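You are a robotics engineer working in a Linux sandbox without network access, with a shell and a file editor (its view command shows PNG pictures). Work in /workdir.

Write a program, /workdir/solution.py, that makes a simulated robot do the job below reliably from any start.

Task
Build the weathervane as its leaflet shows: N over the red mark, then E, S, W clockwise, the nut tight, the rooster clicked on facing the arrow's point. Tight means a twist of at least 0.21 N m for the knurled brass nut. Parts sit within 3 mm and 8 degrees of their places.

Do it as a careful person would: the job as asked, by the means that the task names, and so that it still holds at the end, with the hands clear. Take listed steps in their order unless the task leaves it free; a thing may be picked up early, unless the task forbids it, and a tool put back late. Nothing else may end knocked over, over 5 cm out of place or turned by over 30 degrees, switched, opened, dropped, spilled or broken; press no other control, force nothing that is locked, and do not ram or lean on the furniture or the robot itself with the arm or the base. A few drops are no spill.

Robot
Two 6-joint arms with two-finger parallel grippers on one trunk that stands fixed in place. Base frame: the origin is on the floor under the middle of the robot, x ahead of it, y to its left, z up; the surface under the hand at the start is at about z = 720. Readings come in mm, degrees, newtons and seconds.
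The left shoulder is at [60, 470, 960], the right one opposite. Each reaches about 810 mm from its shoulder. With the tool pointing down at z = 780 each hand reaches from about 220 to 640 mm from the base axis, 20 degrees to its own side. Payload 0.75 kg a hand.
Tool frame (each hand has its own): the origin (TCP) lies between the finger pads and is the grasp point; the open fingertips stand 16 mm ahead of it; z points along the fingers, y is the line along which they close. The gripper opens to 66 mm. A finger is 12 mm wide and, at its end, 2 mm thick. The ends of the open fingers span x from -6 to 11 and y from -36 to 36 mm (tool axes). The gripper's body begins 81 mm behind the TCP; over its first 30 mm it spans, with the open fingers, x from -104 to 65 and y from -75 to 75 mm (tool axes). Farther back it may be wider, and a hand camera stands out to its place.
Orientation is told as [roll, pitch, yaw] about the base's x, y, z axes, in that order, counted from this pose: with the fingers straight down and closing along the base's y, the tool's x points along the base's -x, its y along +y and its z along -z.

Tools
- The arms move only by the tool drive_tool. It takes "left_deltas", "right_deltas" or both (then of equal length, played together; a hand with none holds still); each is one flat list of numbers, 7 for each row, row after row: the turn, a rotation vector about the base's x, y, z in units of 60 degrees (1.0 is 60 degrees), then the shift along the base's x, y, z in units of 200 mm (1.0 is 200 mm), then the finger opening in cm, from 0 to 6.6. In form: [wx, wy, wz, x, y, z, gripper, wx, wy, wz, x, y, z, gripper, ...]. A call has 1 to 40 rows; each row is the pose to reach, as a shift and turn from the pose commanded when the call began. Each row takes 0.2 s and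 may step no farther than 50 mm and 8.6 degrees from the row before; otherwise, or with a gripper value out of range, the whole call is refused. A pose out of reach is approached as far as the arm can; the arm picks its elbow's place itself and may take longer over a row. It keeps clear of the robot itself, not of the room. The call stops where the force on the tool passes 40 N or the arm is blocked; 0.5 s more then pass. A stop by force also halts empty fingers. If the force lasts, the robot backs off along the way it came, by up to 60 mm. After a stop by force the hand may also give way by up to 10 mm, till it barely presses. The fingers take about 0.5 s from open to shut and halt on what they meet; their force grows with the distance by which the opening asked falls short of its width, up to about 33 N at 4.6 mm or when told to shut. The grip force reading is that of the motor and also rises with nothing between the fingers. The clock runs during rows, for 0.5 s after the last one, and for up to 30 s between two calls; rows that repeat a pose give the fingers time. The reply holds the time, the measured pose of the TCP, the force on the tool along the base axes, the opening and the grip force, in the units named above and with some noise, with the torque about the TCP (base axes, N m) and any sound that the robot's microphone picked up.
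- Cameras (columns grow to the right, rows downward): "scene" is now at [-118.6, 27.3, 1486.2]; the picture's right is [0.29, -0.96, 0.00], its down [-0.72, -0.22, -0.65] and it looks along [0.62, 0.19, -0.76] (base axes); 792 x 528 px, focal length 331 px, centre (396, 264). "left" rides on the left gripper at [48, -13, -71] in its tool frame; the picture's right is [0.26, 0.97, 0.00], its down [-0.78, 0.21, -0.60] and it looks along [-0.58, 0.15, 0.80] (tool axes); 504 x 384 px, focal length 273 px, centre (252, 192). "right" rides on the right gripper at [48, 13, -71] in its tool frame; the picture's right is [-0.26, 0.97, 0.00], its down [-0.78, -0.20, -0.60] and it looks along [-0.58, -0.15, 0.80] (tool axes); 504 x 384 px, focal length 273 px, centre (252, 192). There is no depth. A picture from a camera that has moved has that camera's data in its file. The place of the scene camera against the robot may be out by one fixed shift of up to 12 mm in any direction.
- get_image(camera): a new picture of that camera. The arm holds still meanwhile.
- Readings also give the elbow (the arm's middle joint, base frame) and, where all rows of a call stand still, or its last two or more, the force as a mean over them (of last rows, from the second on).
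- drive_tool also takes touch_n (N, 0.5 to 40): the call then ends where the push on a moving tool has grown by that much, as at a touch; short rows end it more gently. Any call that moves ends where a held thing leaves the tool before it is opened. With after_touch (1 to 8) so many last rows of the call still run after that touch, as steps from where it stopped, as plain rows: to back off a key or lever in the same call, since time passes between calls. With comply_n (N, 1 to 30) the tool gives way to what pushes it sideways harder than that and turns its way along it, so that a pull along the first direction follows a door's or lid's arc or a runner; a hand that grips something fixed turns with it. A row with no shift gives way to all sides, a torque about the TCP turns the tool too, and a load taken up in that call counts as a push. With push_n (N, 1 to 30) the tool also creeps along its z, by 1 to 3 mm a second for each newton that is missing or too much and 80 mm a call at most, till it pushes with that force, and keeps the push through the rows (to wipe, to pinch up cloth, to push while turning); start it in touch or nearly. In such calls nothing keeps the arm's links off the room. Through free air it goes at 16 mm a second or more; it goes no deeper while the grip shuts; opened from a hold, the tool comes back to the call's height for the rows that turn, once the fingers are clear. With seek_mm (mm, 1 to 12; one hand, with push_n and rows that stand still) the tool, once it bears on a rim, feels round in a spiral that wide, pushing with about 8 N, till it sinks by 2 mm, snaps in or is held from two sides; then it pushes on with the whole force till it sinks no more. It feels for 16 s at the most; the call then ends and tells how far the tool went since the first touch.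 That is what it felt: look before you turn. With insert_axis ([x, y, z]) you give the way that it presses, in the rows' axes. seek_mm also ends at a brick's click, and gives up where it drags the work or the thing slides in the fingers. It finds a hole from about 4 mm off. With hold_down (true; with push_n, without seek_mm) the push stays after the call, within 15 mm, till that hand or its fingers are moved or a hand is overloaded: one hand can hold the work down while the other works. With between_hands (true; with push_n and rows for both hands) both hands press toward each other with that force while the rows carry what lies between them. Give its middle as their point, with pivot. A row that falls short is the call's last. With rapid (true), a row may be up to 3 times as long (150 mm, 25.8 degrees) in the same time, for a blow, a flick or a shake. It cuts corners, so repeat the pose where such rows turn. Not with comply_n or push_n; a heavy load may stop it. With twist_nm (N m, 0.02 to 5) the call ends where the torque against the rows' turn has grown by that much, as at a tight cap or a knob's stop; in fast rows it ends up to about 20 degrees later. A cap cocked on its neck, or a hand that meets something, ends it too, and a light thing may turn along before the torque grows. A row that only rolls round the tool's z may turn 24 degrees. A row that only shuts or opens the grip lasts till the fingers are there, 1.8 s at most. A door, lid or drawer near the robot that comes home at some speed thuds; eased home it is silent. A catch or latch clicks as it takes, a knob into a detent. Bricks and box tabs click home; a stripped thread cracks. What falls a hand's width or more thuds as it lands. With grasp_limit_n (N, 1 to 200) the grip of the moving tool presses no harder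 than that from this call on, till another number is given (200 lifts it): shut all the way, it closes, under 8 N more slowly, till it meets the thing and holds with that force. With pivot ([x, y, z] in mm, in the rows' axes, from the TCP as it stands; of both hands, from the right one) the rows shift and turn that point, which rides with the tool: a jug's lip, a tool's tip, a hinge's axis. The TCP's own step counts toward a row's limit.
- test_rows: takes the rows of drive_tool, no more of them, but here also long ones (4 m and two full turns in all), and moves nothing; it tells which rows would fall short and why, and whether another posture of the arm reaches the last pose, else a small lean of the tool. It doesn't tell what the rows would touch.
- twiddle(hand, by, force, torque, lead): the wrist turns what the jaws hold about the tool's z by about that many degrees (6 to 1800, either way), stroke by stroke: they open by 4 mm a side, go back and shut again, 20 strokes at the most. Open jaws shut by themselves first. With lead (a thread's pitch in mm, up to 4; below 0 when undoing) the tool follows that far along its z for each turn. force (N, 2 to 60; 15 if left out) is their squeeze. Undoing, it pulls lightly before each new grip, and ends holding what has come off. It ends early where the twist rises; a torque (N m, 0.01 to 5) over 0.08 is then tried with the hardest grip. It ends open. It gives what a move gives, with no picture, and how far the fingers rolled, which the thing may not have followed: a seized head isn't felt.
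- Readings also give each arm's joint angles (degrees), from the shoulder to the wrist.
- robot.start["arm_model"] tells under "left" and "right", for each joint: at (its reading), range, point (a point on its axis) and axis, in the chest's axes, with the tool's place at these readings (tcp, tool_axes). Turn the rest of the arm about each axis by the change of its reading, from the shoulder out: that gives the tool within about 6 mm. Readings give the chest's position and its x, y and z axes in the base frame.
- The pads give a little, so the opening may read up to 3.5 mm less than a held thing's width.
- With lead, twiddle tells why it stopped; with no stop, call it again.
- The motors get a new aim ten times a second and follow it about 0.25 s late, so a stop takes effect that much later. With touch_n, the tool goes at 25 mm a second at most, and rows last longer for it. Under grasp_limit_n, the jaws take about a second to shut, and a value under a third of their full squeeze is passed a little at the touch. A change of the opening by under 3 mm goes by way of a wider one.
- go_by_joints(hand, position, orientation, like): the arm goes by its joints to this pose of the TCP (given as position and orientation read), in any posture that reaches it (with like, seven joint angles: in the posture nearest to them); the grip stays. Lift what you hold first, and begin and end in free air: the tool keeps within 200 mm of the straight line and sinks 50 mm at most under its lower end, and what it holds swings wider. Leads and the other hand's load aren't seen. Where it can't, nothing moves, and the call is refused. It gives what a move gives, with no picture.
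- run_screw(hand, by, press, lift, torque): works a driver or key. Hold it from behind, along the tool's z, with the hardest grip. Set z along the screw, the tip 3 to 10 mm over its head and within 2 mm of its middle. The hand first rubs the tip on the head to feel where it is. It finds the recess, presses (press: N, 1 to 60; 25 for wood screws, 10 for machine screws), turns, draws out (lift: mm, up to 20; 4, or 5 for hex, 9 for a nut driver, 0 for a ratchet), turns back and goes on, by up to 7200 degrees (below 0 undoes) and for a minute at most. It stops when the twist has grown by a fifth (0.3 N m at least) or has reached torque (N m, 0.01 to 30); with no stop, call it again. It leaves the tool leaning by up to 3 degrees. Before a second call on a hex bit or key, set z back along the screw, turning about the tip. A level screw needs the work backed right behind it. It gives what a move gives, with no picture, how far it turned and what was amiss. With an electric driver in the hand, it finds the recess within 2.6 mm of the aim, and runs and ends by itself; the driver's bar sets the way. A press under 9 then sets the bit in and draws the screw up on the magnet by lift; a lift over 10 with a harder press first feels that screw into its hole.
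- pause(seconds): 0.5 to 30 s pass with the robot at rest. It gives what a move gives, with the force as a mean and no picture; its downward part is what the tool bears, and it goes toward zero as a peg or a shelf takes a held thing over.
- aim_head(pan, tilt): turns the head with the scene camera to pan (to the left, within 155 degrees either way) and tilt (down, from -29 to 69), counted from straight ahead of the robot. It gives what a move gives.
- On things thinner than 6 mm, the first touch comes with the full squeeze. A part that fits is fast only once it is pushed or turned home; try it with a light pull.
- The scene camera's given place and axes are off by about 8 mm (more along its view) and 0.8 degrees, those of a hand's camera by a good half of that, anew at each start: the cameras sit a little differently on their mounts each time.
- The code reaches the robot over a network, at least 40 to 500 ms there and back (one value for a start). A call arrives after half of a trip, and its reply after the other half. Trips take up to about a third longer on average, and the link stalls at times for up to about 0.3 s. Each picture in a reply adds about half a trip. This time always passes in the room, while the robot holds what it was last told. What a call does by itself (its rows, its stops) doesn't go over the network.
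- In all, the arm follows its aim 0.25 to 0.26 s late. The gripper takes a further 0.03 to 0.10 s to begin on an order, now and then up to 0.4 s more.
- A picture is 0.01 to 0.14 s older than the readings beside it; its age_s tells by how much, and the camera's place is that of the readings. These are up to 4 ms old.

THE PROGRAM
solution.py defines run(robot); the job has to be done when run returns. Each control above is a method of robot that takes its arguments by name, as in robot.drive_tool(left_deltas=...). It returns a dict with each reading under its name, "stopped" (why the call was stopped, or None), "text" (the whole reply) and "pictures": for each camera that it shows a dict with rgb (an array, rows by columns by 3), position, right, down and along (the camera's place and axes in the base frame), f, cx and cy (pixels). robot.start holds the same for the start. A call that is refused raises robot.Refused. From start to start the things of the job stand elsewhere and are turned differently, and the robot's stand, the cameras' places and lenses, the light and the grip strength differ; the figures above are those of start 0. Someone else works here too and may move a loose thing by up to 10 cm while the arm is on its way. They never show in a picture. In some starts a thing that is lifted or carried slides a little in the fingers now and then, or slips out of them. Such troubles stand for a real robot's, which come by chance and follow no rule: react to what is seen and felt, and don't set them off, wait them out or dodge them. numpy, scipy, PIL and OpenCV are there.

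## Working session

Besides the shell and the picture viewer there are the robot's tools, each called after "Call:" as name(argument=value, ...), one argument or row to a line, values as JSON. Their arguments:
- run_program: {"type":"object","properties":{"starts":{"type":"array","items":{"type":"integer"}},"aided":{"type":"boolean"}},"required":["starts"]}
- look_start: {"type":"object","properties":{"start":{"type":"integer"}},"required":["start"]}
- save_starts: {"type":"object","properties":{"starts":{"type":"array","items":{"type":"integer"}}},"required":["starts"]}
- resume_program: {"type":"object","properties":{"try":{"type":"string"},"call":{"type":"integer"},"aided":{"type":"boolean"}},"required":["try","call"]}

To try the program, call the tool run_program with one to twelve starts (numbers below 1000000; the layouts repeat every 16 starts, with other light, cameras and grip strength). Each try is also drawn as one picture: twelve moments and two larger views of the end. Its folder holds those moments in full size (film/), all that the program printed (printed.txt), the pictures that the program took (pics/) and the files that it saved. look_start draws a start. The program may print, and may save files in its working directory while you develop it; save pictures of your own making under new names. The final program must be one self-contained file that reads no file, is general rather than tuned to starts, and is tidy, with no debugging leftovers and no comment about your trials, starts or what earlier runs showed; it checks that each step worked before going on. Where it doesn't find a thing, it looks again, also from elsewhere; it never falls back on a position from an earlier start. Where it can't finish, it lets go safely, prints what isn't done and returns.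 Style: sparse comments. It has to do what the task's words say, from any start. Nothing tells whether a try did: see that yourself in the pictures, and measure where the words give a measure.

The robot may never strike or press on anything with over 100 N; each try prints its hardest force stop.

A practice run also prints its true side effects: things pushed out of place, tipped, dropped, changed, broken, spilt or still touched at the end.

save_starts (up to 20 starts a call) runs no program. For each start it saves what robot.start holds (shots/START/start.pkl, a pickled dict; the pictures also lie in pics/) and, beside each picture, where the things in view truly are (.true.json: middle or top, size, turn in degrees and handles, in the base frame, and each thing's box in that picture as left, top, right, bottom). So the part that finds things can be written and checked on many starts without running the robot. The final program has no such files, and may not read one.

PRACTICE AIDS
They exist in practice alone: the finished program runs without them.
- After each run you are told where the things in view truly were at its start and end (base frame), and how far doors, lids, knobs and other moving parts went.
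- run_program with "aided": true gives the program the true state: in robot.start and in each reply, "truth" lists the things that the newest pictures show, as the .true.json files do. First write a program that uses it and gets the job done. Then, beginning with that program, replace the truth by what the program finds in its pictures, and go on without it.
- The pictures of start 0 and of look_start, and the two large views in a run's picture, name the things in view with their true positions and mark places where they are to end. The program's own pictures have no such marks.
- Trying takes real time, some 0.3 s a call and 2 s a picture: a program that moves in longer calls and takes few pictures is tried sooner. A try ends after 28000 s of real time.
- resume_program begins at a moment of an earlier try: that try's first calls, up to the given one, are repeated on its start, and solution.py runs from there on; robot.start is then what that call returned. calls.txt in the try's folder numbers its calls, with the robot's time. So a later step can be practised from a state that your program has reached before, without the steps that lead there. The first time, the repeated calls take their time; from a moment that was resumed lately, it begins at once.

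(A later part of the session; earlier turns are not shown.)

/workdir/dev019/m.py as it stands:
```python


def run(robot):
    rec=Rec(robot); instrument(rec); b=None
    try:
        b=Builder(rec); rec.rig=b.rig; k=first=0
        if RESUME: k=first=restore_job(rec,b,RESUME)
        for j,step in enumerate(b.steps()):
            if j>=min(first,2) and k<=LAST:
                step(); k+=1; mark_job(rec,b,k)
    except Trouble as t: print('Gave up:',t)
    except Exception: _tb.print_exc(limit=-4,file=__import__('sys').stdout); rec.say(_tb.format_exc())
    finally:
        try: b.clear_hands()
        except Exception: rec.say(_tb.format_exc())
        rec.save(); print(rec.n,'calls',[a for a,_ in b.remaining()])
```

```bash
cd /workdir; ls; ls dev; cat dev/mk.sh; wc -c dev/p*.py
```

```text
dev
dev019
pics
runs
shots
solution.py
start0
a1.py
a2.py
a3.py
a4.py
a5.py
a6.py
a7.py
a8.py
a9.py
arm.pkl
b1.py
b2.py
ba.py
ba1.pkl
ba2.pkl
calls.py
d1.py
d2.py
d3.py
d4.py
dims.py
dl.py
e1.py
e2.py
e3.py
e4.py
ed.py
fake.py
harness.py
m.py
mk.sh
mont.py
mounts.pkl
off.py
old_p7.txt
old_p8.txt
p0_head.py
p1_geom.py
p2_models.py
p3_vision.py
p4_belief.py
p5_arm.py
p6_rig.py
p7_plan.py
p8_find.py
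p9_job.py
plot.py
rp.py
show.py
sv.py
t1.py
t2.py
t3.py
t4.py
t5.py
t6.py
xlib.py
#!/bin/bash
# usage: mk.sh "TRUTH=1;RESUME='';LAST=99" [extra files]
cd /workdir/dev; C="$1"; shift; (cat p[0-9]_*.py harness.py m.py "$@"; echo "TRUTH=0;RESUME='';LAST=99"; echo "$C") > ../solution.py; python3 -m py_compile ../solution.py && rm -rf ../__pycache__
  2575 dev/p0_head.py
  6972 dev/p1_geom.py
  5836 dev/p2_models.py
  8992 dev/p3_vision.py
  6922 dev/p4_belief.py
 10415 dev/p5_arm.py
 10729 dev/p6_rig.py
 20551 dev/p7_plan.py
 26316 dev/p8_find.py
 21347 dev/p9_job.py
  1161 dev/plot.py
121816 total
```

```bash
cd /workdir; cat dev/harness.py; cat dev/m.py; cat dev/ed.py
```

```text
# ---- development only
import pickle as _pickle, time as _time, traceback as _tb
np.set_printoptions(precision=1, suppress=True, linewidth=200)
NAMES={'weathervane base':'base','louvred cupola':'cupola','copper roof':'roof','large copper ball':'large ball','compass cross':'cross','small copper ball':'small ball','north letter':'N','east letter':'E','south letter':'S','west letter':'W','vane arrow':'arrow','knurled brass nut':'nut','painted rooster':'rooster','grey parts board':'board'}
def tpose(t):
    k=NAMES[t['name']]; z=t['foot_top_z'][0] if t['tilt']<2 else t['centre'][2]-t['size'][2]/2
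    return shift(*t['centre'][:2],z)@rz(t['yaw'])@shift(6.5*(k=='rooster'),0,0)
class Rec:
    def __init__(s, robot):
        s.robot=robot; s.start=robot.start; s.Refused=robot.Refused; s.log=[('start',{},robot.start)]; s.truth={}; s.seen={}; s.n=0; s.np=0; s.t0=_time.time(); s.t=0; s.see(robot.start)
    def see(s,r):
        s.t=r.get('t',s.t)
        for t in r.get('truth') or []:
            if t['name'] in NAMES:
                k=NAMES[t['name']]; o=s.truth.get(k); s.truth[k]=t
                if o and getattr(s,'rig',0) and not any(a.held and (s.rig.parts[k] is a.held or s.rig.parts[k].rides(a.held)) for a in s.rig.arms) and s.rig.parts[k].known:
                    d=np.linalg.norm(np.subtract(o['centre'],t['centre'])); e=np.linalg.norm(apply(s.rig.parts[k].pose(),SHAPES[k].middle)-t['centre'])
                    if d>6 and e>18: s.say('MOVED',tr(s,k),'from',o['centre'],loud=True)
    def __getattr__(s,name):
        f=getattr(s.robot,name)
        def g(**kw):
            r=f(**kw); s.n+=1; s.see(r); s.last=r
            c=dict(r)
            if r.get('pictures'):
                s.np+=1; c['pictures']={k:{**p,'rgb':cv2.imencode('.png',p['rgb'])[1]} for k,p in r['pictures'].items()}
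            s.log.append((name,kw,c))
            if r.get('stopped') or 'heard' in r.get('text',''): s.say('!!',name,[l[:110] for l in r['text'].split('\n') if not l.startswith(('left','right','chest','head ','t:'))])
            return r
        return g
    def save(s): _pickle.dump(s.log,open('log.pkl','wb'))
    def say(s,*a,loud=False):
        line='[%d %.0fs %.0fr] '%(s.n,s.t,_time.time()-s.t0)+' '.join(map(str,a))
        with open('trace.txt','a') as f: f.write(line+'\n')
        if loud: print(line,flush=True)
def tr(rec,k):
    t=rec.truth[k]; return '%s true %s yaw %s tilt %s z %s'%(k,t['centre'],t['yaw'],t['tilt'],t['foot_top_z'])
def ps(T): return '(%.1f %.1f %.1f y%.1f l%.1f)'%(*T[:3,3],heading(T),lean(T))
def sc(fits): return ' '.join('%s:%.2f'%(p.name[:5],f.score) for p,f in fits.items() if f)
def mark(rec,rig,label,extra=None):
    N=rig.belief.nodes; ix=lambda n:None if n is None else N.index(n)
    S=dict(n=rec.n,start=rec.start,P=rig.belief.covariance,nodes=[(ix(n.parent),n.local) for n in N],truth=rec.truth,extra=extra,
        parts={k:{a:v for a,v in vars(p).items() if a not in('belief','parent','local','slot','shape')} for k,p in rig.parts.items()},
        arms=[dict(offsets=a.joints.offsets,q=a.q,held=a.held and a.held.name,v={k:getattr(a,k) for k in('mount','gripped','asked','opening','way','bias','band','aim','wanted','reply')}) for a in rig.arms])
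    _pickle.dump(S,open('ck_%s.pkl'%label,'wb')); rec.say('== mark',label) if not label.isdigit() else None
def restore(rec,path,rig=None):
    S=_pickle.load(open(path,'rb')); rec.start=S['start']; rec.n=S['n']; rec.truth=S['truth']; rig=rig or Rig(rec); N=rig.belief.nodes
    rig.belief.covariance=S['P']
    for n,(p,l) in zip(N,S['nodes']): n.parent=None if p is None else N[p]; n.local=l
    for k,v in S['parts'].items(): vars(rig.parts[k]).update(v)
    for a,d in zip(rig.arms,S['arms']):
        a.joints.offsets=d['offsets']; a.joints.read(d['q']); a.held=d['held'] and rig.parts[d['held']]; vars(a).update(d['v'])
    rig.extra=S['extra']
    return rig
def d6(T): return untwist(T)*[1,1,1,57.3,57.3,57.3]
def mark_job(rec,b,k): mark(rec,b.rig,str(k),dict(k=k,tight=b.tight,head=b.finder.head,unsure=b.unsure)); rec.say('== step',k,'cpu %.0f'%_time.process_time())
def restore_job(rec,b,path):
    restore(rec,path,b.rig); b.tight=b.rig.extra['tight']; b.finder.head=b.rig.extra['head']; b.unsure=b.rig.extra['unsure']; return b.rig.extra['k']
def ds(p): return 'NONE' if not p else '%s%d w%.0f x%.0f(%.1f)'%(p.arm.side[0].upper(),round(180-lean(p.grip)),p.width,apply(p.grip,PAD)[0],p.cost)
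def trel(rec,k,host='base'):
    if k not in rec.truth or host not in rec.truth: return '-'
    T=inv(tpose(rec.truth[host]))@tpose(rec.truth[k]); return 'T(%.0f %.0f %.0f y%.0f l%d)'%(*T[:3,3],heading(T),rec.truth[k]['tilt'])
def instrument(rec):
    fits=[]
    def wrap_(cls,name,after,before=None):
        f=getattr(cls,name)
        def g(self,*a,**k):
            x=before and before(self,*a,**k); r=f(self,*a,**k); after(self,r,x,*a,**k); return r
        setattr(cls,name,g)
    def scores():
        t=' '.join(fits); fits.clear(); return t
    def on_fit(self,r,x,cam,view,part,*a,**k):
        fits.append('%s.%s:%s'%('LR'[cam is self.arms[1].camera],'rod' if k.get('shape') else part.name[:3],'-' if r is None else int(100*r.score))); del fits[:-14]
    wrap_(Rig,'fit',on_fit)
    rel=lambda p,h:ps(inv(h.pose())@p.pose())
    wrap_(Builder,'take',lambda s,r,x,part,plan:rec.say('took',part.name,ds(plan),'open',plan.arm.opening,scores(),'err',d6(inv(plan.grip)@inv(part.local))[:3]),lambda s,*a:fits.clear())
    wrap_(Builder,'lift',lambda s,r,x,part,plan:rec.say(' lifted',scores(),'in hand',d6(plan.grip@part.local),plan.arm.opening))
    wrap_(Builder,'compare',lambda s,r,x,arms,part,host:rec.say('  see',x,scores(),rel(part,host),trel(rec,part.name,host.name)),lambda s,arms,part,host:rel(part,host))
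    wrap_(Builder,'thread',lambda s,r,x,arm,host,goal,h:rec.say(' thread',r,d6(inv(host.pose()@goal)@arm.held.pose()),arm.reply[arm.side+'_force'],trel(rec,arm.held.name,host.name)))
    wrap_(Builder,'set_down',lambda s,r,x,plan:rec.say(' set down',scores(),ps(x.pose()),tr(rec,x.name)),lambda s,plan:plan.arm.held)
    wrap_(Builder,'shove',lambda s,r,x,part,goal:rec.say('shoved',scores(),ps(part.pose()),'goal',ps(goal),tr(rec,part.name),))
    wrap_(Builder,'mount',lambda s,r,x,name:rec.say('mounted',name,np.array(s.offset(name)),trel(rec,name)))
    wrap_(Builder,'stroke',lambda s,r,x,arm:rec.say(' stroke %.0f'%r,arm.q,arm.opening,arm.reply[arm.side+'_moment'],s.tight,trel(rec,'nut'),tr(rec,'base')))
    wrap_(Arm,'press',lambda s,r,x,*a,**k:rec.say('  pressed',a,k,'moved',(s.tool.pose()-x)[:3,3]),lambda s,*a,**k:s.tool.pose())
    def err(f,k):
        if k not in rec.truth: return '-'
        T=f.base.pose()@inv(tpose(rec.truth['base']))@tpose(rec.truth[k]); P=f.parts[k].pose(); c=f.base.pose()@inv(tpose(rec.truth['base']))@np.r_[rec.truth[k]['centre'],1]
        return 'err %s yaw %.0f lean %.0f/%d'%((apply(P,SHAPES[k].middle)-c[:3]).round(0),0 if SYMMETRY.get(k) is ROUND else wrap(heading(P)-heading(T),(SYMMETRY.get(k) or (0,360))[1]),lean(P),rec.truth[k]['tilt'])
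    wrap_(Finder,'candidates',lambda s,r,x,part,sp,tum:rec.say('  cands',part.name,'tumbled'*tum,len(s.shots),[(int(100*v),*(inv(s.board.pose())@P)[:3,3].round().astype(int).tolist(),int(lean(P))) for v,P in r[:3]]))
    wrap_(Finder,'accept',lambda s,r,x,part,pose:rec.say(' found',part.name,scores(),err(s,part.name)),lambda *a:fits.clear())
    wrap_(Finder,'find_letters',lambda s,r,x,names:rec.say(' letters',[(k,s.parts[k].known and err(s,k)) for k in names]))
    wrap_(Finder,'find_mark',lambda s,r,x:rec.say(' board',len(s.shots),err(s,'board'),ps(s.base.pose()),tr(rec,'base')))
    wrap_(Finder,'follow_base',lambda s,r,x:rec.say(' base',ps(x),ps(s.base.pose()),tr(rec,'base')),lambda s:s.base.pose())
    wrap_(Finder,'judge',lambda s,r,x,part,pose,shots=None:(shots or part.known) and fits.append('%s:%d/%d'%(part.name[:3],100*r[0],r[1])))
    wrap_(Finder,'read_letters',lambda s,r,x,names,shots:rec.say('  read',' '.join(t.split('/')[0] for t in scores().split())),lambda *a:fits.clear())
    wrap_(Finder,'find_missing',lambda *a:0,lambda s:rec.say(' stock',scores(),[p.name for p in s.parts.values() if not p.known]))
    wrap_(Builder,'review',lambda s,r,x:rec.say('review',[(k,np.array(s.offset(k)),trel(rec,k)) for k in ORDER if s.parts[k].known],[a for a,_ in s.remaining()]))
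    wrap_(Builder,'clear_hands',lambda *a:0,lambda s:rec.say('TROUBLE',repr(__import__('sys').exc_info()[1]),scores(),[a.held and a.held.name for a in s.rig.arms]))
    f0=Trouble.__init__
    Trouble.__init__=lambda s,m:(f0(s,m),rec.say('RAISE',m,' '.join(fits)))[0]
    wrap_(Arm,'follow',lambda s,r,x,path,free=True,hold=1,**k:hold==3 and rec.say('   wring %.1f %.1f'%(path[-1][5],s.q[5]),s.reply[s.side+'_moment']))
def true_pose(rec,k):
    t=rec.truth[k]; T=tpose(t)
    if t['tilt']>=2 and k!='board':
        B=tpose(rec.truth['board']); p=(inv(B)@T)[:2,3]; over=np.abs(p)-(270,140); n=np.zeros(3); i=over.argmax(); n[i]=np.sign(p[i]); n=B[:3,:3]@n
        R=rot(np.cross(UP,n)*t['tilt']*DEG)@T[:3,:3]; T=frame(np.array(t['centre'])-R@SHAPES[k].middle,R)
    return T


def run(robot):
    rec=Rec(robot); instrument(rec); b=None
    try:
        b=Builder(rec); rec.rig=b.rig; k=first=0
        if RESUME: k=first=restore_job(rec,b,RESUME)
        for j,step in enumerate(b.steps()):
            if j>=min(first,2) and k<=LAST:
                step(); k+=1; mark_job(rec,b,k)
    except Trouble as t: print('Gave up:',t)
    except Exception: _tb.print_exc(limit=-4,file=__import__('sys').stdout); rec.say(_tb.format_exc())
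    finally:
        try: b.clear_hands()
        except Exception: rec.say(_tb.format_exc())
        rec.save(); print(rec.n,'calls',[a for a,_ in b.remaining()])
def sub(f,*pairs):
    p='/workdir/dev/'+f; s=open(p).read()
    for a,b in zip(pairs[::2],pairs[1::2]):
        assert s.count(a)==1,(f,s.count(a),a[:70])
        s=s.replace(a,b)
    open(p,'w').write(s)
def cut(f,a,b,new):
    """replace from the start of a up to (not including) b; b=None: to the end"""
    p='/workdir/dev/'+f; s=open(p).read(); assert s.count(a)==1,(f,s.count(a),a)
    i=s.index(a); j=len(s) if b is None else s.index(b,i+1); open(p,'w').write(s[:i]+new+s[j:])
```

```bash
cd /workdir/dev; cat p0_head.py p1_geom.py p2_models.py p3_vision.py
```

```text
import math
from contextlib import suppress
from functools import cache, partial
from itertools import cycle, islice, product

import cv2
import numpy as np
from scipy.optimize import linear_sum_assignment
from scipy.sparse.csgraph import dijkstra
from scipy.spatial import cKDTree
from scipy.spatial.transform import Rotation

DEG = np.pi / 180
UP = np.array([0.0, 0.0, 1.0])


def unit(v):
    v = np.asarray(v, float)
    return v / (np.linalg.norm(v, axis=-1, keepdims=True) + 1e-12)


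def wrap(angle, period=360.0):
    return (angle + period / 2) % period - period / 2


def rot(v):
    return cv2.Rodrigues(np.asarray(v, float))[0]


def rotvec(R):
    return Rotation.from_matrix(R[:3, :3]).as_rotvec()


def frame(p=(0, 0, 0), R=None):
    T = np.eye(4)
    T[:3, 3] = p
    if R is not None:
        T[:3, :3] = R
    return T


def shift(x, y, z):
    return frame((x, y, z))


def rx(angle):
    c, s = math.cos(angle * DEG), math.sin(angle * DEG)
    return np.array([[1, 0, 0, 0], [0, c, -s, 0], [0, s, c, 0], [0, 0, 0, 1]])


def ry(angle):
    c, s = math.cos(angle * DEG), math.sin(angle * DEG)
    return np.array([[c, 0, s, 0], [0, 1, 0, 0], [-s, 0, c, 0], [0, 0, 0, 1]])


def rz(angle):
    c, s = math.cos(angle * DEG), math.sin(angle * DEG)
    return np.array([[c, -s, 0, 0], [s, c, 0, 0], [0, 0, 1, 0], [0, 0, 0, 1]])


def inv(T):
    return frame(-T[:3, :3].T @ T[:3, 3], T[:3, :3].T)


def apply(T, points):
    return np.asarray(points, float) @ T[:3, :3].T + T[:3, 3]


def twist(d):
    return frame(d[:3], rot(d[3:]))


def untwist(T):
    return np.r_[T[:3, 3], rotvec(T)]


def apart(a, b):
    """Distance (mm) and angle (degrees) between two poses."""
    cosine = ((a[:3, :3] * b[:3, :3]).sum() - 1) / 2
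    return np.linalg.norm(a[:3, 3] - b[:3, 3]), math.degrees(math.acos(min(1, max(-1, cosine))))


def blend(a, b, count):
    turn, way = rotvec(inv(a) @ b), b[:3, 3] - a[:3, 3]
    return [frame(a[:3, 3] + way * t, a[:3, :3] @ rot(turn * t)) for t in np.arange(1, count + 1) / count]


def adjoint(T):
    """Carries a small motion (shift, turn) from the frame T into its parent."""
    R, A = T[:3, :3], np.zeros((6, 6))
    A[:3, :3] = A[3:, 3:] = R
    x, y, z = T[:3, 3]
    A[:3, 3:] = np.array([[0, -z, y], [z, 0, -x], [-y, x, 0]]) @ R
    return A


def heading(T):
    return np.degrees(np.arctan2(T[1, 0] - T[0, 1], T[0, 0] + T[1, 1]))


def lean(T):
    return np.degrees(np.arccos(np.clip(T[2, 2], -1, 1)))


def spread(xy, z, tilt, yaw):
    return np.diag(np.array([xy, xy, z, tilt * DEG, tilt * DEG, yaw * DEG]) ** 2)


# ---------------------------------------------------------------- shapes

def ring(radius, z, n=24):
    a = (np.arange(n) + 0.5) * 2 * np.pi / n
    return np.c_[radius * np.cos(a), radius * np.sin(a), np.full(n, float(z))]


def rect(wx, wy, z, x=0.0, y=0.0):
    return np.array([[x + i * wx / 2, y + j * wy / 2, z] for i, j in ((1, 1), (-1, 1), (-1, -1), (1, -1))])


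def box(wx, wy, z0, z1, x=0.0, y=0.0):
    return np.array([rect(wx, wy, z0, x, y), rect(wx, wy, z1, x, y)])


def lathe(*profile, n=24):
    return np.array([ring(r, z, n) for r, z in profile])


def plate(outline, thickness):
    return np.array([[(x, y, z) for x, z in outline] for y in (-thickness / 2, thickness / 2)], float)


def stroke(a, b, width, thickness):
    a, b = np.array(a, float), np.array(b, float)
    side = unit(b - a)[::-1] * (-width / 2, width / 2)
    return plate([a - side, b - side, b + side, a + side], thickness)


def oval(x, z, wx, wz, n=20):
    return ring(0.5, 0, n)[:, :2] * (wx, wz) + (x, z)


def facets(rings):
    """Face planes and edges of the convex solid that is spanned by a stack of rings."""
    k, n = rings.shape[:2]
    after = np.roll(rings, -1, 1)
    side = np.cross(after[1:] - rings[:-1], rings[1:] - after[:-1]).reshape(-1, 3)
    caps = np.cross(rings[[0, -1]], after[[0, -1]]).sum(1)
    normals = unit(np.r_[caps[:1], side, caps[1:]])
    middles = np.r_[[rings[0].mean(0)], (rings[:-1] + after[1:]).reshape(-1, 3) / 2, [rings[-1].mean(0)]]
    normals *= np.sign(((middles - rings.mean((0, 1))) * normals).sum(1))[:, None]
    face = np.r_[np.zeros(n, int), 1 + np.arange(len(side)), np.full(n, len(side) + 1)].reshape(k + 1, n)
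    starts = np.r_[rings.reshape(-1, 3), rings[:-1].reshape(-1, 3)]
    ends = np.r_[after.reshape(-1, 3), rings[1:].reshape(-1, 3)]
    one = np.r_[face[:-1].ravel(), face[1:-1].ravel()]
    two = np.r_[face[1:].ravel(), np.roll(face[1:-1], 1, 1).ravel()]
    return np.c_[normals, (normals * middles).sum(1)], np.stack([starts, ends, normals[one], normals[two]], 1)


def skin(solids, step):
    """Points all over the surfaces of boxes and wedges."""
    points = []
    for (a, b, c, d), (e, f, g, h) in np.asarray(solids, float):
        for p, q, r, s in ((a, b, c, d), (e, f, g, h), (a, b, f, e), (b, c, g, f), (c, d, h, g), (d, a, e, h)):
            u, v = (np.linspace(0, 1, int(np.linalg.norm(sides, axis=1).max() / step) + 2)[:, None]
                    for sides in ([q - p, r - s], [s - p, r - q]))
            points.append(((p + u * (q - p)) * (1 - v[:, None]) + (s + u * (r - s)) * v[:, None]).reshape(-1, 3))
    return np.unique(np.concatenate(points).round(2), axis=0)


class Shape:
    """Convex solids plus outlines drawn on them, with points sampled along all edges."""

    def __init__(self, solids, marks=(), step=1.5):
        self.solids = [np.asarray(s, float) for s in solids]
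        parts = [facets(s) for s in self.solids]
        self.planes = [p for p, _ in parts]
        self.middles = np.array([s.mean((0, 1)) for s in self.solids])
        self.radii = np.array([np.linalg.norm(s - m, axis=2).max() for s, m in zip(self.solids, self.middles)])
        self.corners = np.concatenate([s.reshape(-1, 3) for s in self.solids])
        self.low, self.high = self.corners.min(0), self.corners.max(0)
        self.middle, self.radius = (self.low + self.high) / 2, np.linalg.norm(self.high - self.low) / 2
        groups = [e for _, e in parts]
        for line, normal in marks:
            normals = np.tile(normal, (len(line), 1))
            groups.append(np.stack([line, np.roll(line, -1, 0), normals, normals], 1))
        self.edges = np.concatenate(groups)
        a, b, n1, n2 = self.edges.transpose(1, 0, 2)
        length = np.linalg.norm(b - a, axis=1)
        count = np.maximum(1, np.round(length / step)).astype(int)
        edge = np.repeat(np.arange(len(a)), count)
        part = np.concatenate([(np.arange(c) + 0.5) / c for c in count])
        points, n1, n2 = a[edge] + part[:, None] * (b - a)[edge], n1[edge], n2[edge]
        bend = (n1 * n2).sum(1)[:, None]
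        drawn = np.repeat(np.arange(len(groups)), [len(g) for g in groups])[edge] >= len(parts)
        under1 = self.contains(points + 0.3 * unit(n1 * bend - n2) + 0.1 * n1)
        under2 = self.contains(points + 0.3 * unit(n2 * bend - n1) + 0.1 * n2)
        meets = self.contains(points + 0.15 * (n1 + n2))
        keep = (drawn | ~(under1 | under2) | (meets & ~(under1 & under2))) & (length[edge] > 0.2)
        self.edge, self.part = edge[keep], part[keep]
        self.points, self.n1, self.n2 = points[keep], n1[keep], n2[keep]
        self.along = ((b - a) / count[:, None])[self.edge]
        self.sharp = (drawn | (bend[:, 0] < 0.8))[keep]

    def contains(self, points, margin=0.0):
        inside = np.zeros(len(points), bool)
        for planes, middle, radius in zip(self.planes, self.middles, self.radii):
            near = np.flatnonzero(((points - middle) ** 2).sum(1) < (radius + margin) ** 2)
            inside[near] |= (points[near] @ planes[:, :3].T - planes[:, 3] < margin).all(1)
        return inside

    def gap(self, points, limit):
        """How far the points stay outside the shape, up to the limit."""
        points = points[((points > self.low - limit) & (points < self.high + limit)).all(1)]
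        if len(points):
            near = ((points[:, None] - self.middles) ** 2).sum(2) < (self.radii + limit) ** 2
            for k in np.flatnonzero(near.any(0)):
                limit = min(limit, (points[near[:, k]] @ self.planes[k][:, :3].T - self.planes[k][:, 3]).max(1).min())
        return limit

    def hides(self, eye, points, margin):
        """Which of the points lie behind a solid (grown by margin) as seen from the eye."""
        ray = points - eye
        far = np.linalg.norm(ray, axis=1)
        ray = ray / far[:, None]
        offset = self.middles - eye
        ahead = ray @ offset.T
        near = (offset ** 2).sum(1) - ahead ** 2 < (self.radii + max(margin, 0)) ** 2
        hidden = np.zeros(len(points), bool)
        for k in np.flatnonzero(near.any(0)):
            i = np.flatnonzero(near[:, k] & ~hidden)
            planes = self.planes[k]
            rate = ray[i] @ planes[:, :3].T
            t = (planes[:, 3] + margin - planes[:, :3] @ eye) / np.where(np.abs(rate) < 1e-9, 1e-9, rate)
            enter = np.where(rate <= -1e-9, t, 0).max(1, initial=0)
            leave = np.where(rate > -1e-9, t, np.inf).min(1)
            hidden[i] = enter < np.minimum(leave, far[i] - max(margin, 0))
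        return hidden

    def outline(self, eye):
        """Indices of the edge points that show from the eye, and which of them are contour."""
        view = eye - self.points
        front1, front2 = (view * self.n1).sum(1) > 0, (view * self.n2).sum(1) > 0
        i = np.flatnonzero((front1 != front2) | (front1 & self.sharp))
        i = i[~self.hides(eye, self.points[i], -0.12)]
        return i, (front1 != front2)[i]


# ---------------------------------------------------------------- the kit, the gripper

TABLE = 720.0
BOARD_TOP = 9.0
ROD_TOP, LEDGE = 205.0, 165.8
SLOT_RADIUS = 66.1
HOLDERS = [(130, -97), (200, -97), (130, -35), (200, -35)]
LETTERS = "NESW"


def ball(radius, height, hole):
    a = np.linspace(-1, 1, 7) * np.arcsin(height / 2 / radius)
    return Shape([lathe(*zip(radius * np.cos(a), height / 2 + radius * np.sin(a)))],
                 [(ring(hole, height), UP), (ring(hole, 0), -UP)])


def letter(*lines, overlap=0.0):
    solids = [box(12, 4.7, 0, 13.3), box(27.8, 4.7, 13.3, 16.7)]
    for line in lines:
        for a, b in zip(np.array(line[:-1], float), np.array(line[1:], float)):
            solids.append(stroke(a - overlap * unit(b - a), b + overlap * unit(b - a), 4.7, 4.7))
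    return Shape(solids, step=1.0)


def holed(solids, hole, height):
    return Shape(solids, [(hole + (0, 0, height), UP), (hole, -UP)])


def make_shapes():
    square = rect(9.2, 9.2, 0)
    quarters = [rz(90 * k) for k in range(4)]
    shapes = {
        "board": Shape([box(540, 280, 0, BOARD_TOP)] + [box(27.9, 15.8, BOARD_TOP, 21, x, y) for x, y in HOLDERS], step=3),
        "base": Shape([[rect(112, 112, 0), rect(114.2, 114.2, 1.2), rect(114.2, 114.2, 18.8), rect(112, 112, 20)], box(7.7, 7.7, 20, LEDGE),
                       lathe((2.85, LEDGE), (2.85, 180), n=12), lathe((2.4, 180), (2.4, 203), (0.9, ROD_TOP), n=12)],
                      [(np.array([(-26.2, -31.7, 20), (26.2, -31.7, 20), (0, -53.9, 20)]), UP)], 2.0),
        "block": Shape([box(78, 61, 0, 41)], [(ring(4, 41, 12), UP)]),
        "cupola": holed([box(55.8, 55.8, 0, 52)], square, 52),
        "roof": holed([[rect(72, 72, 0), rect(72, 72, 2.9), rect(21.8, 21.8, 21.2)], box(21.8, 21.8, 21.2, 34)], square, 34),
        "large ball": ball(17.9, 28, 5.65),
        "small ball": ball(13.3, 20, 5.65),
        "nut": holed([lathe((8.5, 0), (8.5, 2.3), n=12), lathe((13.7, 2.3), (13.7, 14))], ring(3.1, 0, 12), 14),
        "cross": Shape([box(23.6, 23.6, 0, 16)]
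                       + [apply(q, s) for q in quarters for s in (box(43.6, 4.8, 3.2, 8, 33.6), box(21.7, 13.6, 0, 16, SLOT_RADIUS))],
                       [(square + (0, 0, 16), UP), (square, -UP)] + [(apply(q, rect(13.1, 5.9, 16, SLOT_RADIUS)), UP) for q in quarters]),
        "N": letter([(-11.05, 16), (-11.05, 50)], [(11.05, 16), (11.05, 50)], [(-11.1, 48.8), (11.1, 18.5)]),
        "E": letter([(-9.8, 16), (-9.8, 50.3)], [(-9.8, 48), (11.4, 48)], [(-9.8, 33.2), (7.4, 33.2)], [(-9.8, 18.3), (11.4, 18.3)]),
        "S": letter([(10.7, 43.9), (4.3, 48.1), (-4.5, 48.1), (-10.2, 43.4), (-9.8, 37.6), (-4, 34.4), (5.2, 32.8), (10.4, 29),
                     (10.7, 23.2), (5, 19.2), (-3.9, 19.1), (-10, 23.2)], overlap=0.8),
        "W": letter([(-16.3, 49.6), (-8, 17.8), (0, 41.6), (8, 17.8), (16.3, 49.6)]),
        "arrow": Shape([lathe((8.85, 0), (8.85, 22.5)), lathe((2.6, 22.5), (2.6, 32), (1, 34), n=12), box(127, 4.7, 16.2, 21.1, 0.8),
                        plate([(64.3, 6.1), (93.9, 18.7), (64.3, 31.3)], 4.6)]
                       + [plate([(-93.6, 18.7 + s), (-85, 18.7), (-59.1, 18.7), (-69, 18.7 + s)], 2.6) for s in (-12.7, 12.7)]),
        "rooster": Shape([lathe((7.85, 0), (7.85, 15), (4.3, 19.5), n=16), plate([(-4.2, 19.5), (4.2, 19.5), (6.2, 32), (-6.2, 32)], 5.9),
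                          plate(oval(0, 45.3, 51.7, 33.3), 5.9), plate(oval(-3, 46.2, 29.7, 15.6), 6.7),
                          plate([(10, 57), (18.4, 79), (28.7, 76), (28.7, 58.5), (24.6, 42)], 5.9),
                          plate(oval(24.8, 80.7, 13.9, 13.9, 12), 5.9), plate(oval(31.9, 71.4, 5.5, 11, 10), 4.6),
                          plate([(30, 83.3), (39, 80.3), (30, 78.5)], 4)]
                         + [plate(oval(23.8 + 6.25 * i, 90.6 - 2 * abs(i), 6.2, 11.7, 10), 4.6) for i in (-1, 0, 1)]
                         + [plate(feather, 4.4) for feather in (
                             [(-16.6, 57.7), (-18.8, 76.2), (-24.6, 87.3), (-32.9, 91.7), (-31.9, 76), (-28, 50)],
                             [(-36.1, 79.8), (-45.1, 79.8), (-39.8, 68), (-27, 52), (-27, 70)],
                             [(-43.1, 68.9), (-51.5, 65.9), (-44.8, 58.8), (-27, 49), (-28, 60)],
                             [(-46.5, 57.6), (-51.6, 52), (-42.9, 47.2), (-24, 45.7), (-28, 54)])]),
    }
    return shapes


def finger_solid(side, *sections):
    return [[(a, side * inner, z), (b, side * inner, z), (b, side * outer, z), (a, side * outer, z)]
            for a, b, inner, outer, z in sections]


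SHAPES = make_shapes()
UNMARKED = Shape(SHAPES["base"].solids, step=2.0)
ROD = Shape(SHAPES["base"].solids[1:], step=1.0)
TIP, KNEE = (8.9, -1.1, 0.16, 1.7, 16), (19.6, -20.2, 5.44, 25.7, -38)
WINDOWS = {side: np.array([(2.7, 1.92 * side, -2), (9.9, 5.44 * side, -38), (-10.2, 5.44 * side, -38)]) for side in (-1, 1)}
FINGERS = {side: Shape([finger_solid(side, TIP, KNEE)], step=8) for side in (-1, 1)}
KNUCKLES = {side: Shape([finger_solid(side, KNEE, (29, -29, 6.5, 32, -52)),
                         finger_solid(side, (29, -29, 6.5, 32, -52), (29, -29, 8, 38, -82))], step=8) for side in (-1, 1)}
HOUSING = Shape([box(68, 152, -125, -81), box(76, 80, -235, -125), box(78, 54, -160, -100, -69)], step=20)
CAMERA_CASE = {side: box(36, 28, -100, -62, 50, -13 * side) for side in (-1, 1)}
FINGER_SKIN = {side: np.r_[skin(FINGERS[side].solids, 3.5), skin(KNUCKLES[side].solids, 7)] for side in (-1, 1)}
BODY_SKIN = {side: skin(HOUSING.solids + [CAMERA_CASE[side]], 10) for side in (-1, 1)}
LIMB = Shape([box(330, 70, -35, 35, 150)], step=40)
LIMB_SKIN = skin(LIMB.solids, 25)
TRUNK_PLATE = Shape([box(400, 1400, 600, 835, -25)], step=200)
CLUTTER = Shape([box(2400, 600, 0, 330, 0, 620), box(600, 1200, 0, 700, -760, 720)], step=400)
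UNSEEN = Shape([box(760, 560, 0, 105, 0, 40)], step=400)


# ---------------------------------------------------------------- edge fitting

BINS = 8


def camera_pose(picture):
    u, _, vt = np.linalg.svd(np.c_[picture["right"], picture["down"], picture["along"]])
    return frame(picture["position"], u @ vt)


class View:
    """One picture with the gradient maps that the fitting needs."""

    def __init__(self, picture):
        self.rgb = np.ascontiguousarray(picture["rgb"])
        self.f = float(picture["f"])
        self.centre = np.array([picture["cx"], picture["cy"]]) - 0.5
        self.size = np.array(self.rgb.shape[1::-1])
        self.told = camera_pose(picture)
        smooth = cv2.GaussianBlur(self.rgb.astype(np.float32), (0, 0), 0.7)
        gain = 140 / (cv2.GaussianBlur(smooth.mean(2), (0, 0), 2.5)[..., None] + 40)
        self.gx = cv2.Scharr(smooth, -1, 1, 0) * gain / 32
        self.gy = cv2.Scharr(smooth, -1, 0, 1) * gain / 32
        self.maps = {}

    def project(self, points):
        return points[..., :2] / np.maximum(points[..., 2:], 1.0) * self.f + self.centre

    def rays(self, pixels):
        flat = (np.asarray(pixels, float) - self.centre) / self.f
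        return np.concatenate([flat, np.ones_like(flat[..., :1])], -1)

    def holds(self, pixels, border=3):
        return ((pixels > border) & (pixels < self.size - 1 - border)).all(-1)

    def sample(self, image, pixels):
        pixels = pixels.astype(np.float32)
        return cv2.remap(image, pixels[..., 0], pixels[..., 1], cv2.INTER_LINEAR, borderMode=cv2.BORDER_REPLICATE)

    def response(self, reach):
        """For each edge direction, how clearly such an edge runs within reach of each pixel."""
        if reach not in self.maps:
            xx, yy, xy = ((a * b).sum(2) for a, b in ((self.gx, self.gx), (self.gy, self.gy), (self.gx, self.gy)))
            total = xx + yy + 60
            disc = cv2.getStructuringElement(cv2.MORPH_ELLIPSE, (2 * reach - 1, 2 * reach - 1))
            maps = []
            for a in np.arange(BINS) * 2 * np.pi / BINS:
                agree = np.maximum(0, ((xx - yy) * float(np.cos(a)) + xy * float(2 * np.sin(a))) / total) ** 2
                maps.append(cv2.GaussianBlur(cv2.dilate(agree, disc), (0, 0), 0.5 * reach + 0.2))
            maps = np.array(maps)
            self.maps[reach] = (120 * (maps - 0.5 * np.roll(maps, BINS // 2, 0))).astype(np.int8)
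        return self.maps[reach]

    def crossings(self, pixels, normals, reach, keep=3):
        """The clearest edges along each normal: their offsets and their weights."""
        steps = np.arange(-reach - 1, reach + 1.1, 0.5)
        tangents = normals[:, ::-1] * (-1, 1)
        line = pixels[:, None] + steps[:, None] * normals[:, None]
        gx, gy = (sum(self.sample(g, line + k * tangents[:, None]) for k in (-1.2, 0, 1.2)) / 3
                  for g in (self.gx, self.gy))
        nx, ny = normals.T[:, :, None, None]
        power = ((gx * nx + gy * ny) ** 2).sum(2) - 2 * ((gy * nx - gx * ny) ** 2).sum(2)
        s = np.sqrt(np.maximum(power, 0)).astype(np.float32)
        rival = cv2.dilate(s, np.ones((1, 13), np.uint8))[:, 1:-1]
        before, here, after = s[:, :-2], s[:, 1:-1], s[:, 2:]
        weight = (here > before) * (here >= after) * here ** 2 / (here ** 2 + 20) * np.sqrt(here / (rival + 1e-6))
        offset = steps[1:-1] + 0.25 * (before - after) / np.minimum(before - 2 * here + after, -1e-6)
        best = np.argsort(-weight, 1)[:, :keep]
        weight = np.take_along_axis(weight, best, 1)
        return np.where(weight > 0, np.take_along_axis(offset, best, 1), 0), weight


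class Trace:
    """The edge points of a shape that show in a view; pose and covers are in the camera's frame."""

    def __init__(self, view, shape, pose, covers=(), most=400):
        self.view = view
        i, contour = shape.outline(inv(pose)[:3, 3])
        points = apply(pose, shape.points[i])
        length = np.linalg.norm(view.project(apply(pose, shape.points[i] + shape.along[i])) - view.project(points), axis=1)
        weight = np.minimum(length, 12) * np.where(contour, 1.0, 0.6)
        shows = (points[:, 2] > 25) & view.holds(view.project(points))
        for other, where, margin in covers:
            if shows.any():
                back = inv(where)
                shows[shows] = ~other.hides(back[:3, 3], apply(back, points[shows]), margin)
        self.length = weight[shows].sum()
        self.share = self.length / (weight.sum() + 1e-9)
        i, weight = i[shows], weight[shows]
        if len(i) > most:
            picks = np.searchsorted(np.cumsum(weight), (np.arange(most) + 0.5) * self.length / most)
            picks, weight = np.unique(picks, return_counts=True)
            i = i[picks]
        self.index, self.points, self.along = i, shape.points[i], shape.along[i]
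        self.weight = weight / (weight.sum() + 1e-9)

    def at(self, pose):
        """Pixels, edge normals, and the pixels' rates under a small motion in the shape's frame."""
        points = apply(pose, self.points)
        pixels = self.view.project(points)
        normals = unit(self.view.project(apply(pose, self.points + 0.1 * self.along)) - pixels)[:, ::-1] * (1, -1)
        depth = np.maximum(points[:, 2], 1.0)[:, None, None]
        rate = (pose[:2, :3] - points[:, :2, None] / depth * pose[2, :3]) * self.view.f / depth
        return pixels, normals, np.concatenate([rate, np.cross(self.points[:, None], rate)], 2)

    def agreement(self, pixels, normals, reach, every=1):
        maps = self.view.response(reach)
        bins = np.round(np.arctan2(normals[::every, 1], normals[::every, 0]) / np.pi * BINS).astype(int) % BINS
        at = np.clip(np.round(pixels).astype(int), 0, self.view.size - 1)
        return maps[bins, at[..., 1], at[..., 0]] @ self.weight[::every] / (120 * self.weight[::every].sum())


class Fit:
    """A measured pose, the information in it, and the share of the edges that were found."""

    def __init__(self, pose, information, score, merit, trace):
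        self.pose, self.information, self.score, self.merit, self.trace = pose, information, score, merit, trace


def polish(trace, prior, root, z, reaches):
    """Pulls the edge points onto the picture's edges; the pose is prior @ twist(root @ z)."""
    trust = trace.weight * np.clip(trace.length / 12, 3, 60) / 0.5 ** 2
    for reach, widths in reaches:
        pixels, normals, rate = trace.at(prior @ twist(root @ z))
        J = np.einsum("ni,nij->nj", normals, rate)
        A = J @ root
        offsets, weights = trace.view.crossings(pixels, normals, reach)
        step = np.zeros(6)
        for width in widths:
            like = weights * np.exp(-0.5 * ((offsets - (A @ step)[:, None]) / width) ** 2)
            belief = like / (like.sum(1, keepdims=True) + 0.15) * trust[:, None] / max(1, width) ** 2
            step = np.linalg.solve(A.T * belief.sum(1) @ A + np.eye(6), A.T @ (belief * offsets).sum(1) - z)
        z = z + step
    score = (weights * np.exp(-0.5 * (offsets - (A @ step)[:, None]) ** 2)).max(1) @ trace.weight
    merit = score * np.clip(trace.length / 5, 10, 80) - 0.5 * z @ z
    return z, Fit(prior @ twist(root @ z), J.T * belief.sum(1) @ J, score, merit, trace)


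def measure(view, shape, prior, covariance, covers=()):
    """The pose near the prior at which the shape's edges fit the view best, or None if it doesn't show."""
    trace = Trace(view, shape, prior, covers, 240)
    if trace.length < 25:
        return None
    values, vectors = np.linalg.eigh(covariance)
    root = vectors * np.sqrt(np.maximum(values, 1e-12))
    pixels, normals, rate = trace.at(prior)
    flow = rate @ root
    doubt = np.sqrt((flow ** 2).sum((1, 2)) @ trace.weight)
    starts = np.zeros((1, 6))
    if doubt > 1.5:
        rng = np.random.default_rng(0)
        cloud = rng.normal(size=(int(np.clip(25 * doubt ** 2, 400, 4000)), 6)) * 1.3
        metric = np.einsum("n,nij,nik->jk", trace.weight, flow, flow)
        for reach in (4, 4, 2, 2, 1) if doubt > 5 else (2, 2, 1):
            moved = pixels[::2] + np.tensordot(cloud, flow[::2], (1, 2))
            value = 60 * trace.agreement(moved, normals, reach, 2) - 0.5 * (cloud ** 2).sum(1)
            leaders = []
            for _ in range(16):
                leaders.append(cloud[value.argmax()])
                apart = cloud - leaders[-1]
                value[((apart @ metric) * apart).sum(1) < (reach + 0.5) ** 2] = -1e9
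            jitter = np.linalg.cholesky(np.linalg.inv(metric / (0.55 * reach) ** 2 + 4 * np.eye(6)))
            cloud = np.r_[leaders, np.repeat(leaders, 40, 0) + rng.normal(size=(640, 6)) @ jitter.T]
        starts = np.r_[starts, leaders[:4]]
    z, _ = max((polish(trace, prior, root, z, [(4, (2, 1.4, 1)), (2, (1, 0.8))]) for z in starts),
               key=lambda found: found[1].merit)
    trace = Trace(view, shape, prior @ twist(root @ z), covers)
    if trace.length < 25:
        return None
    return polish(trace, prior, root, z, [(3, (1.2, 1, 0.8)), (2, (0.8, 0.7, 0.7))])[1]
```

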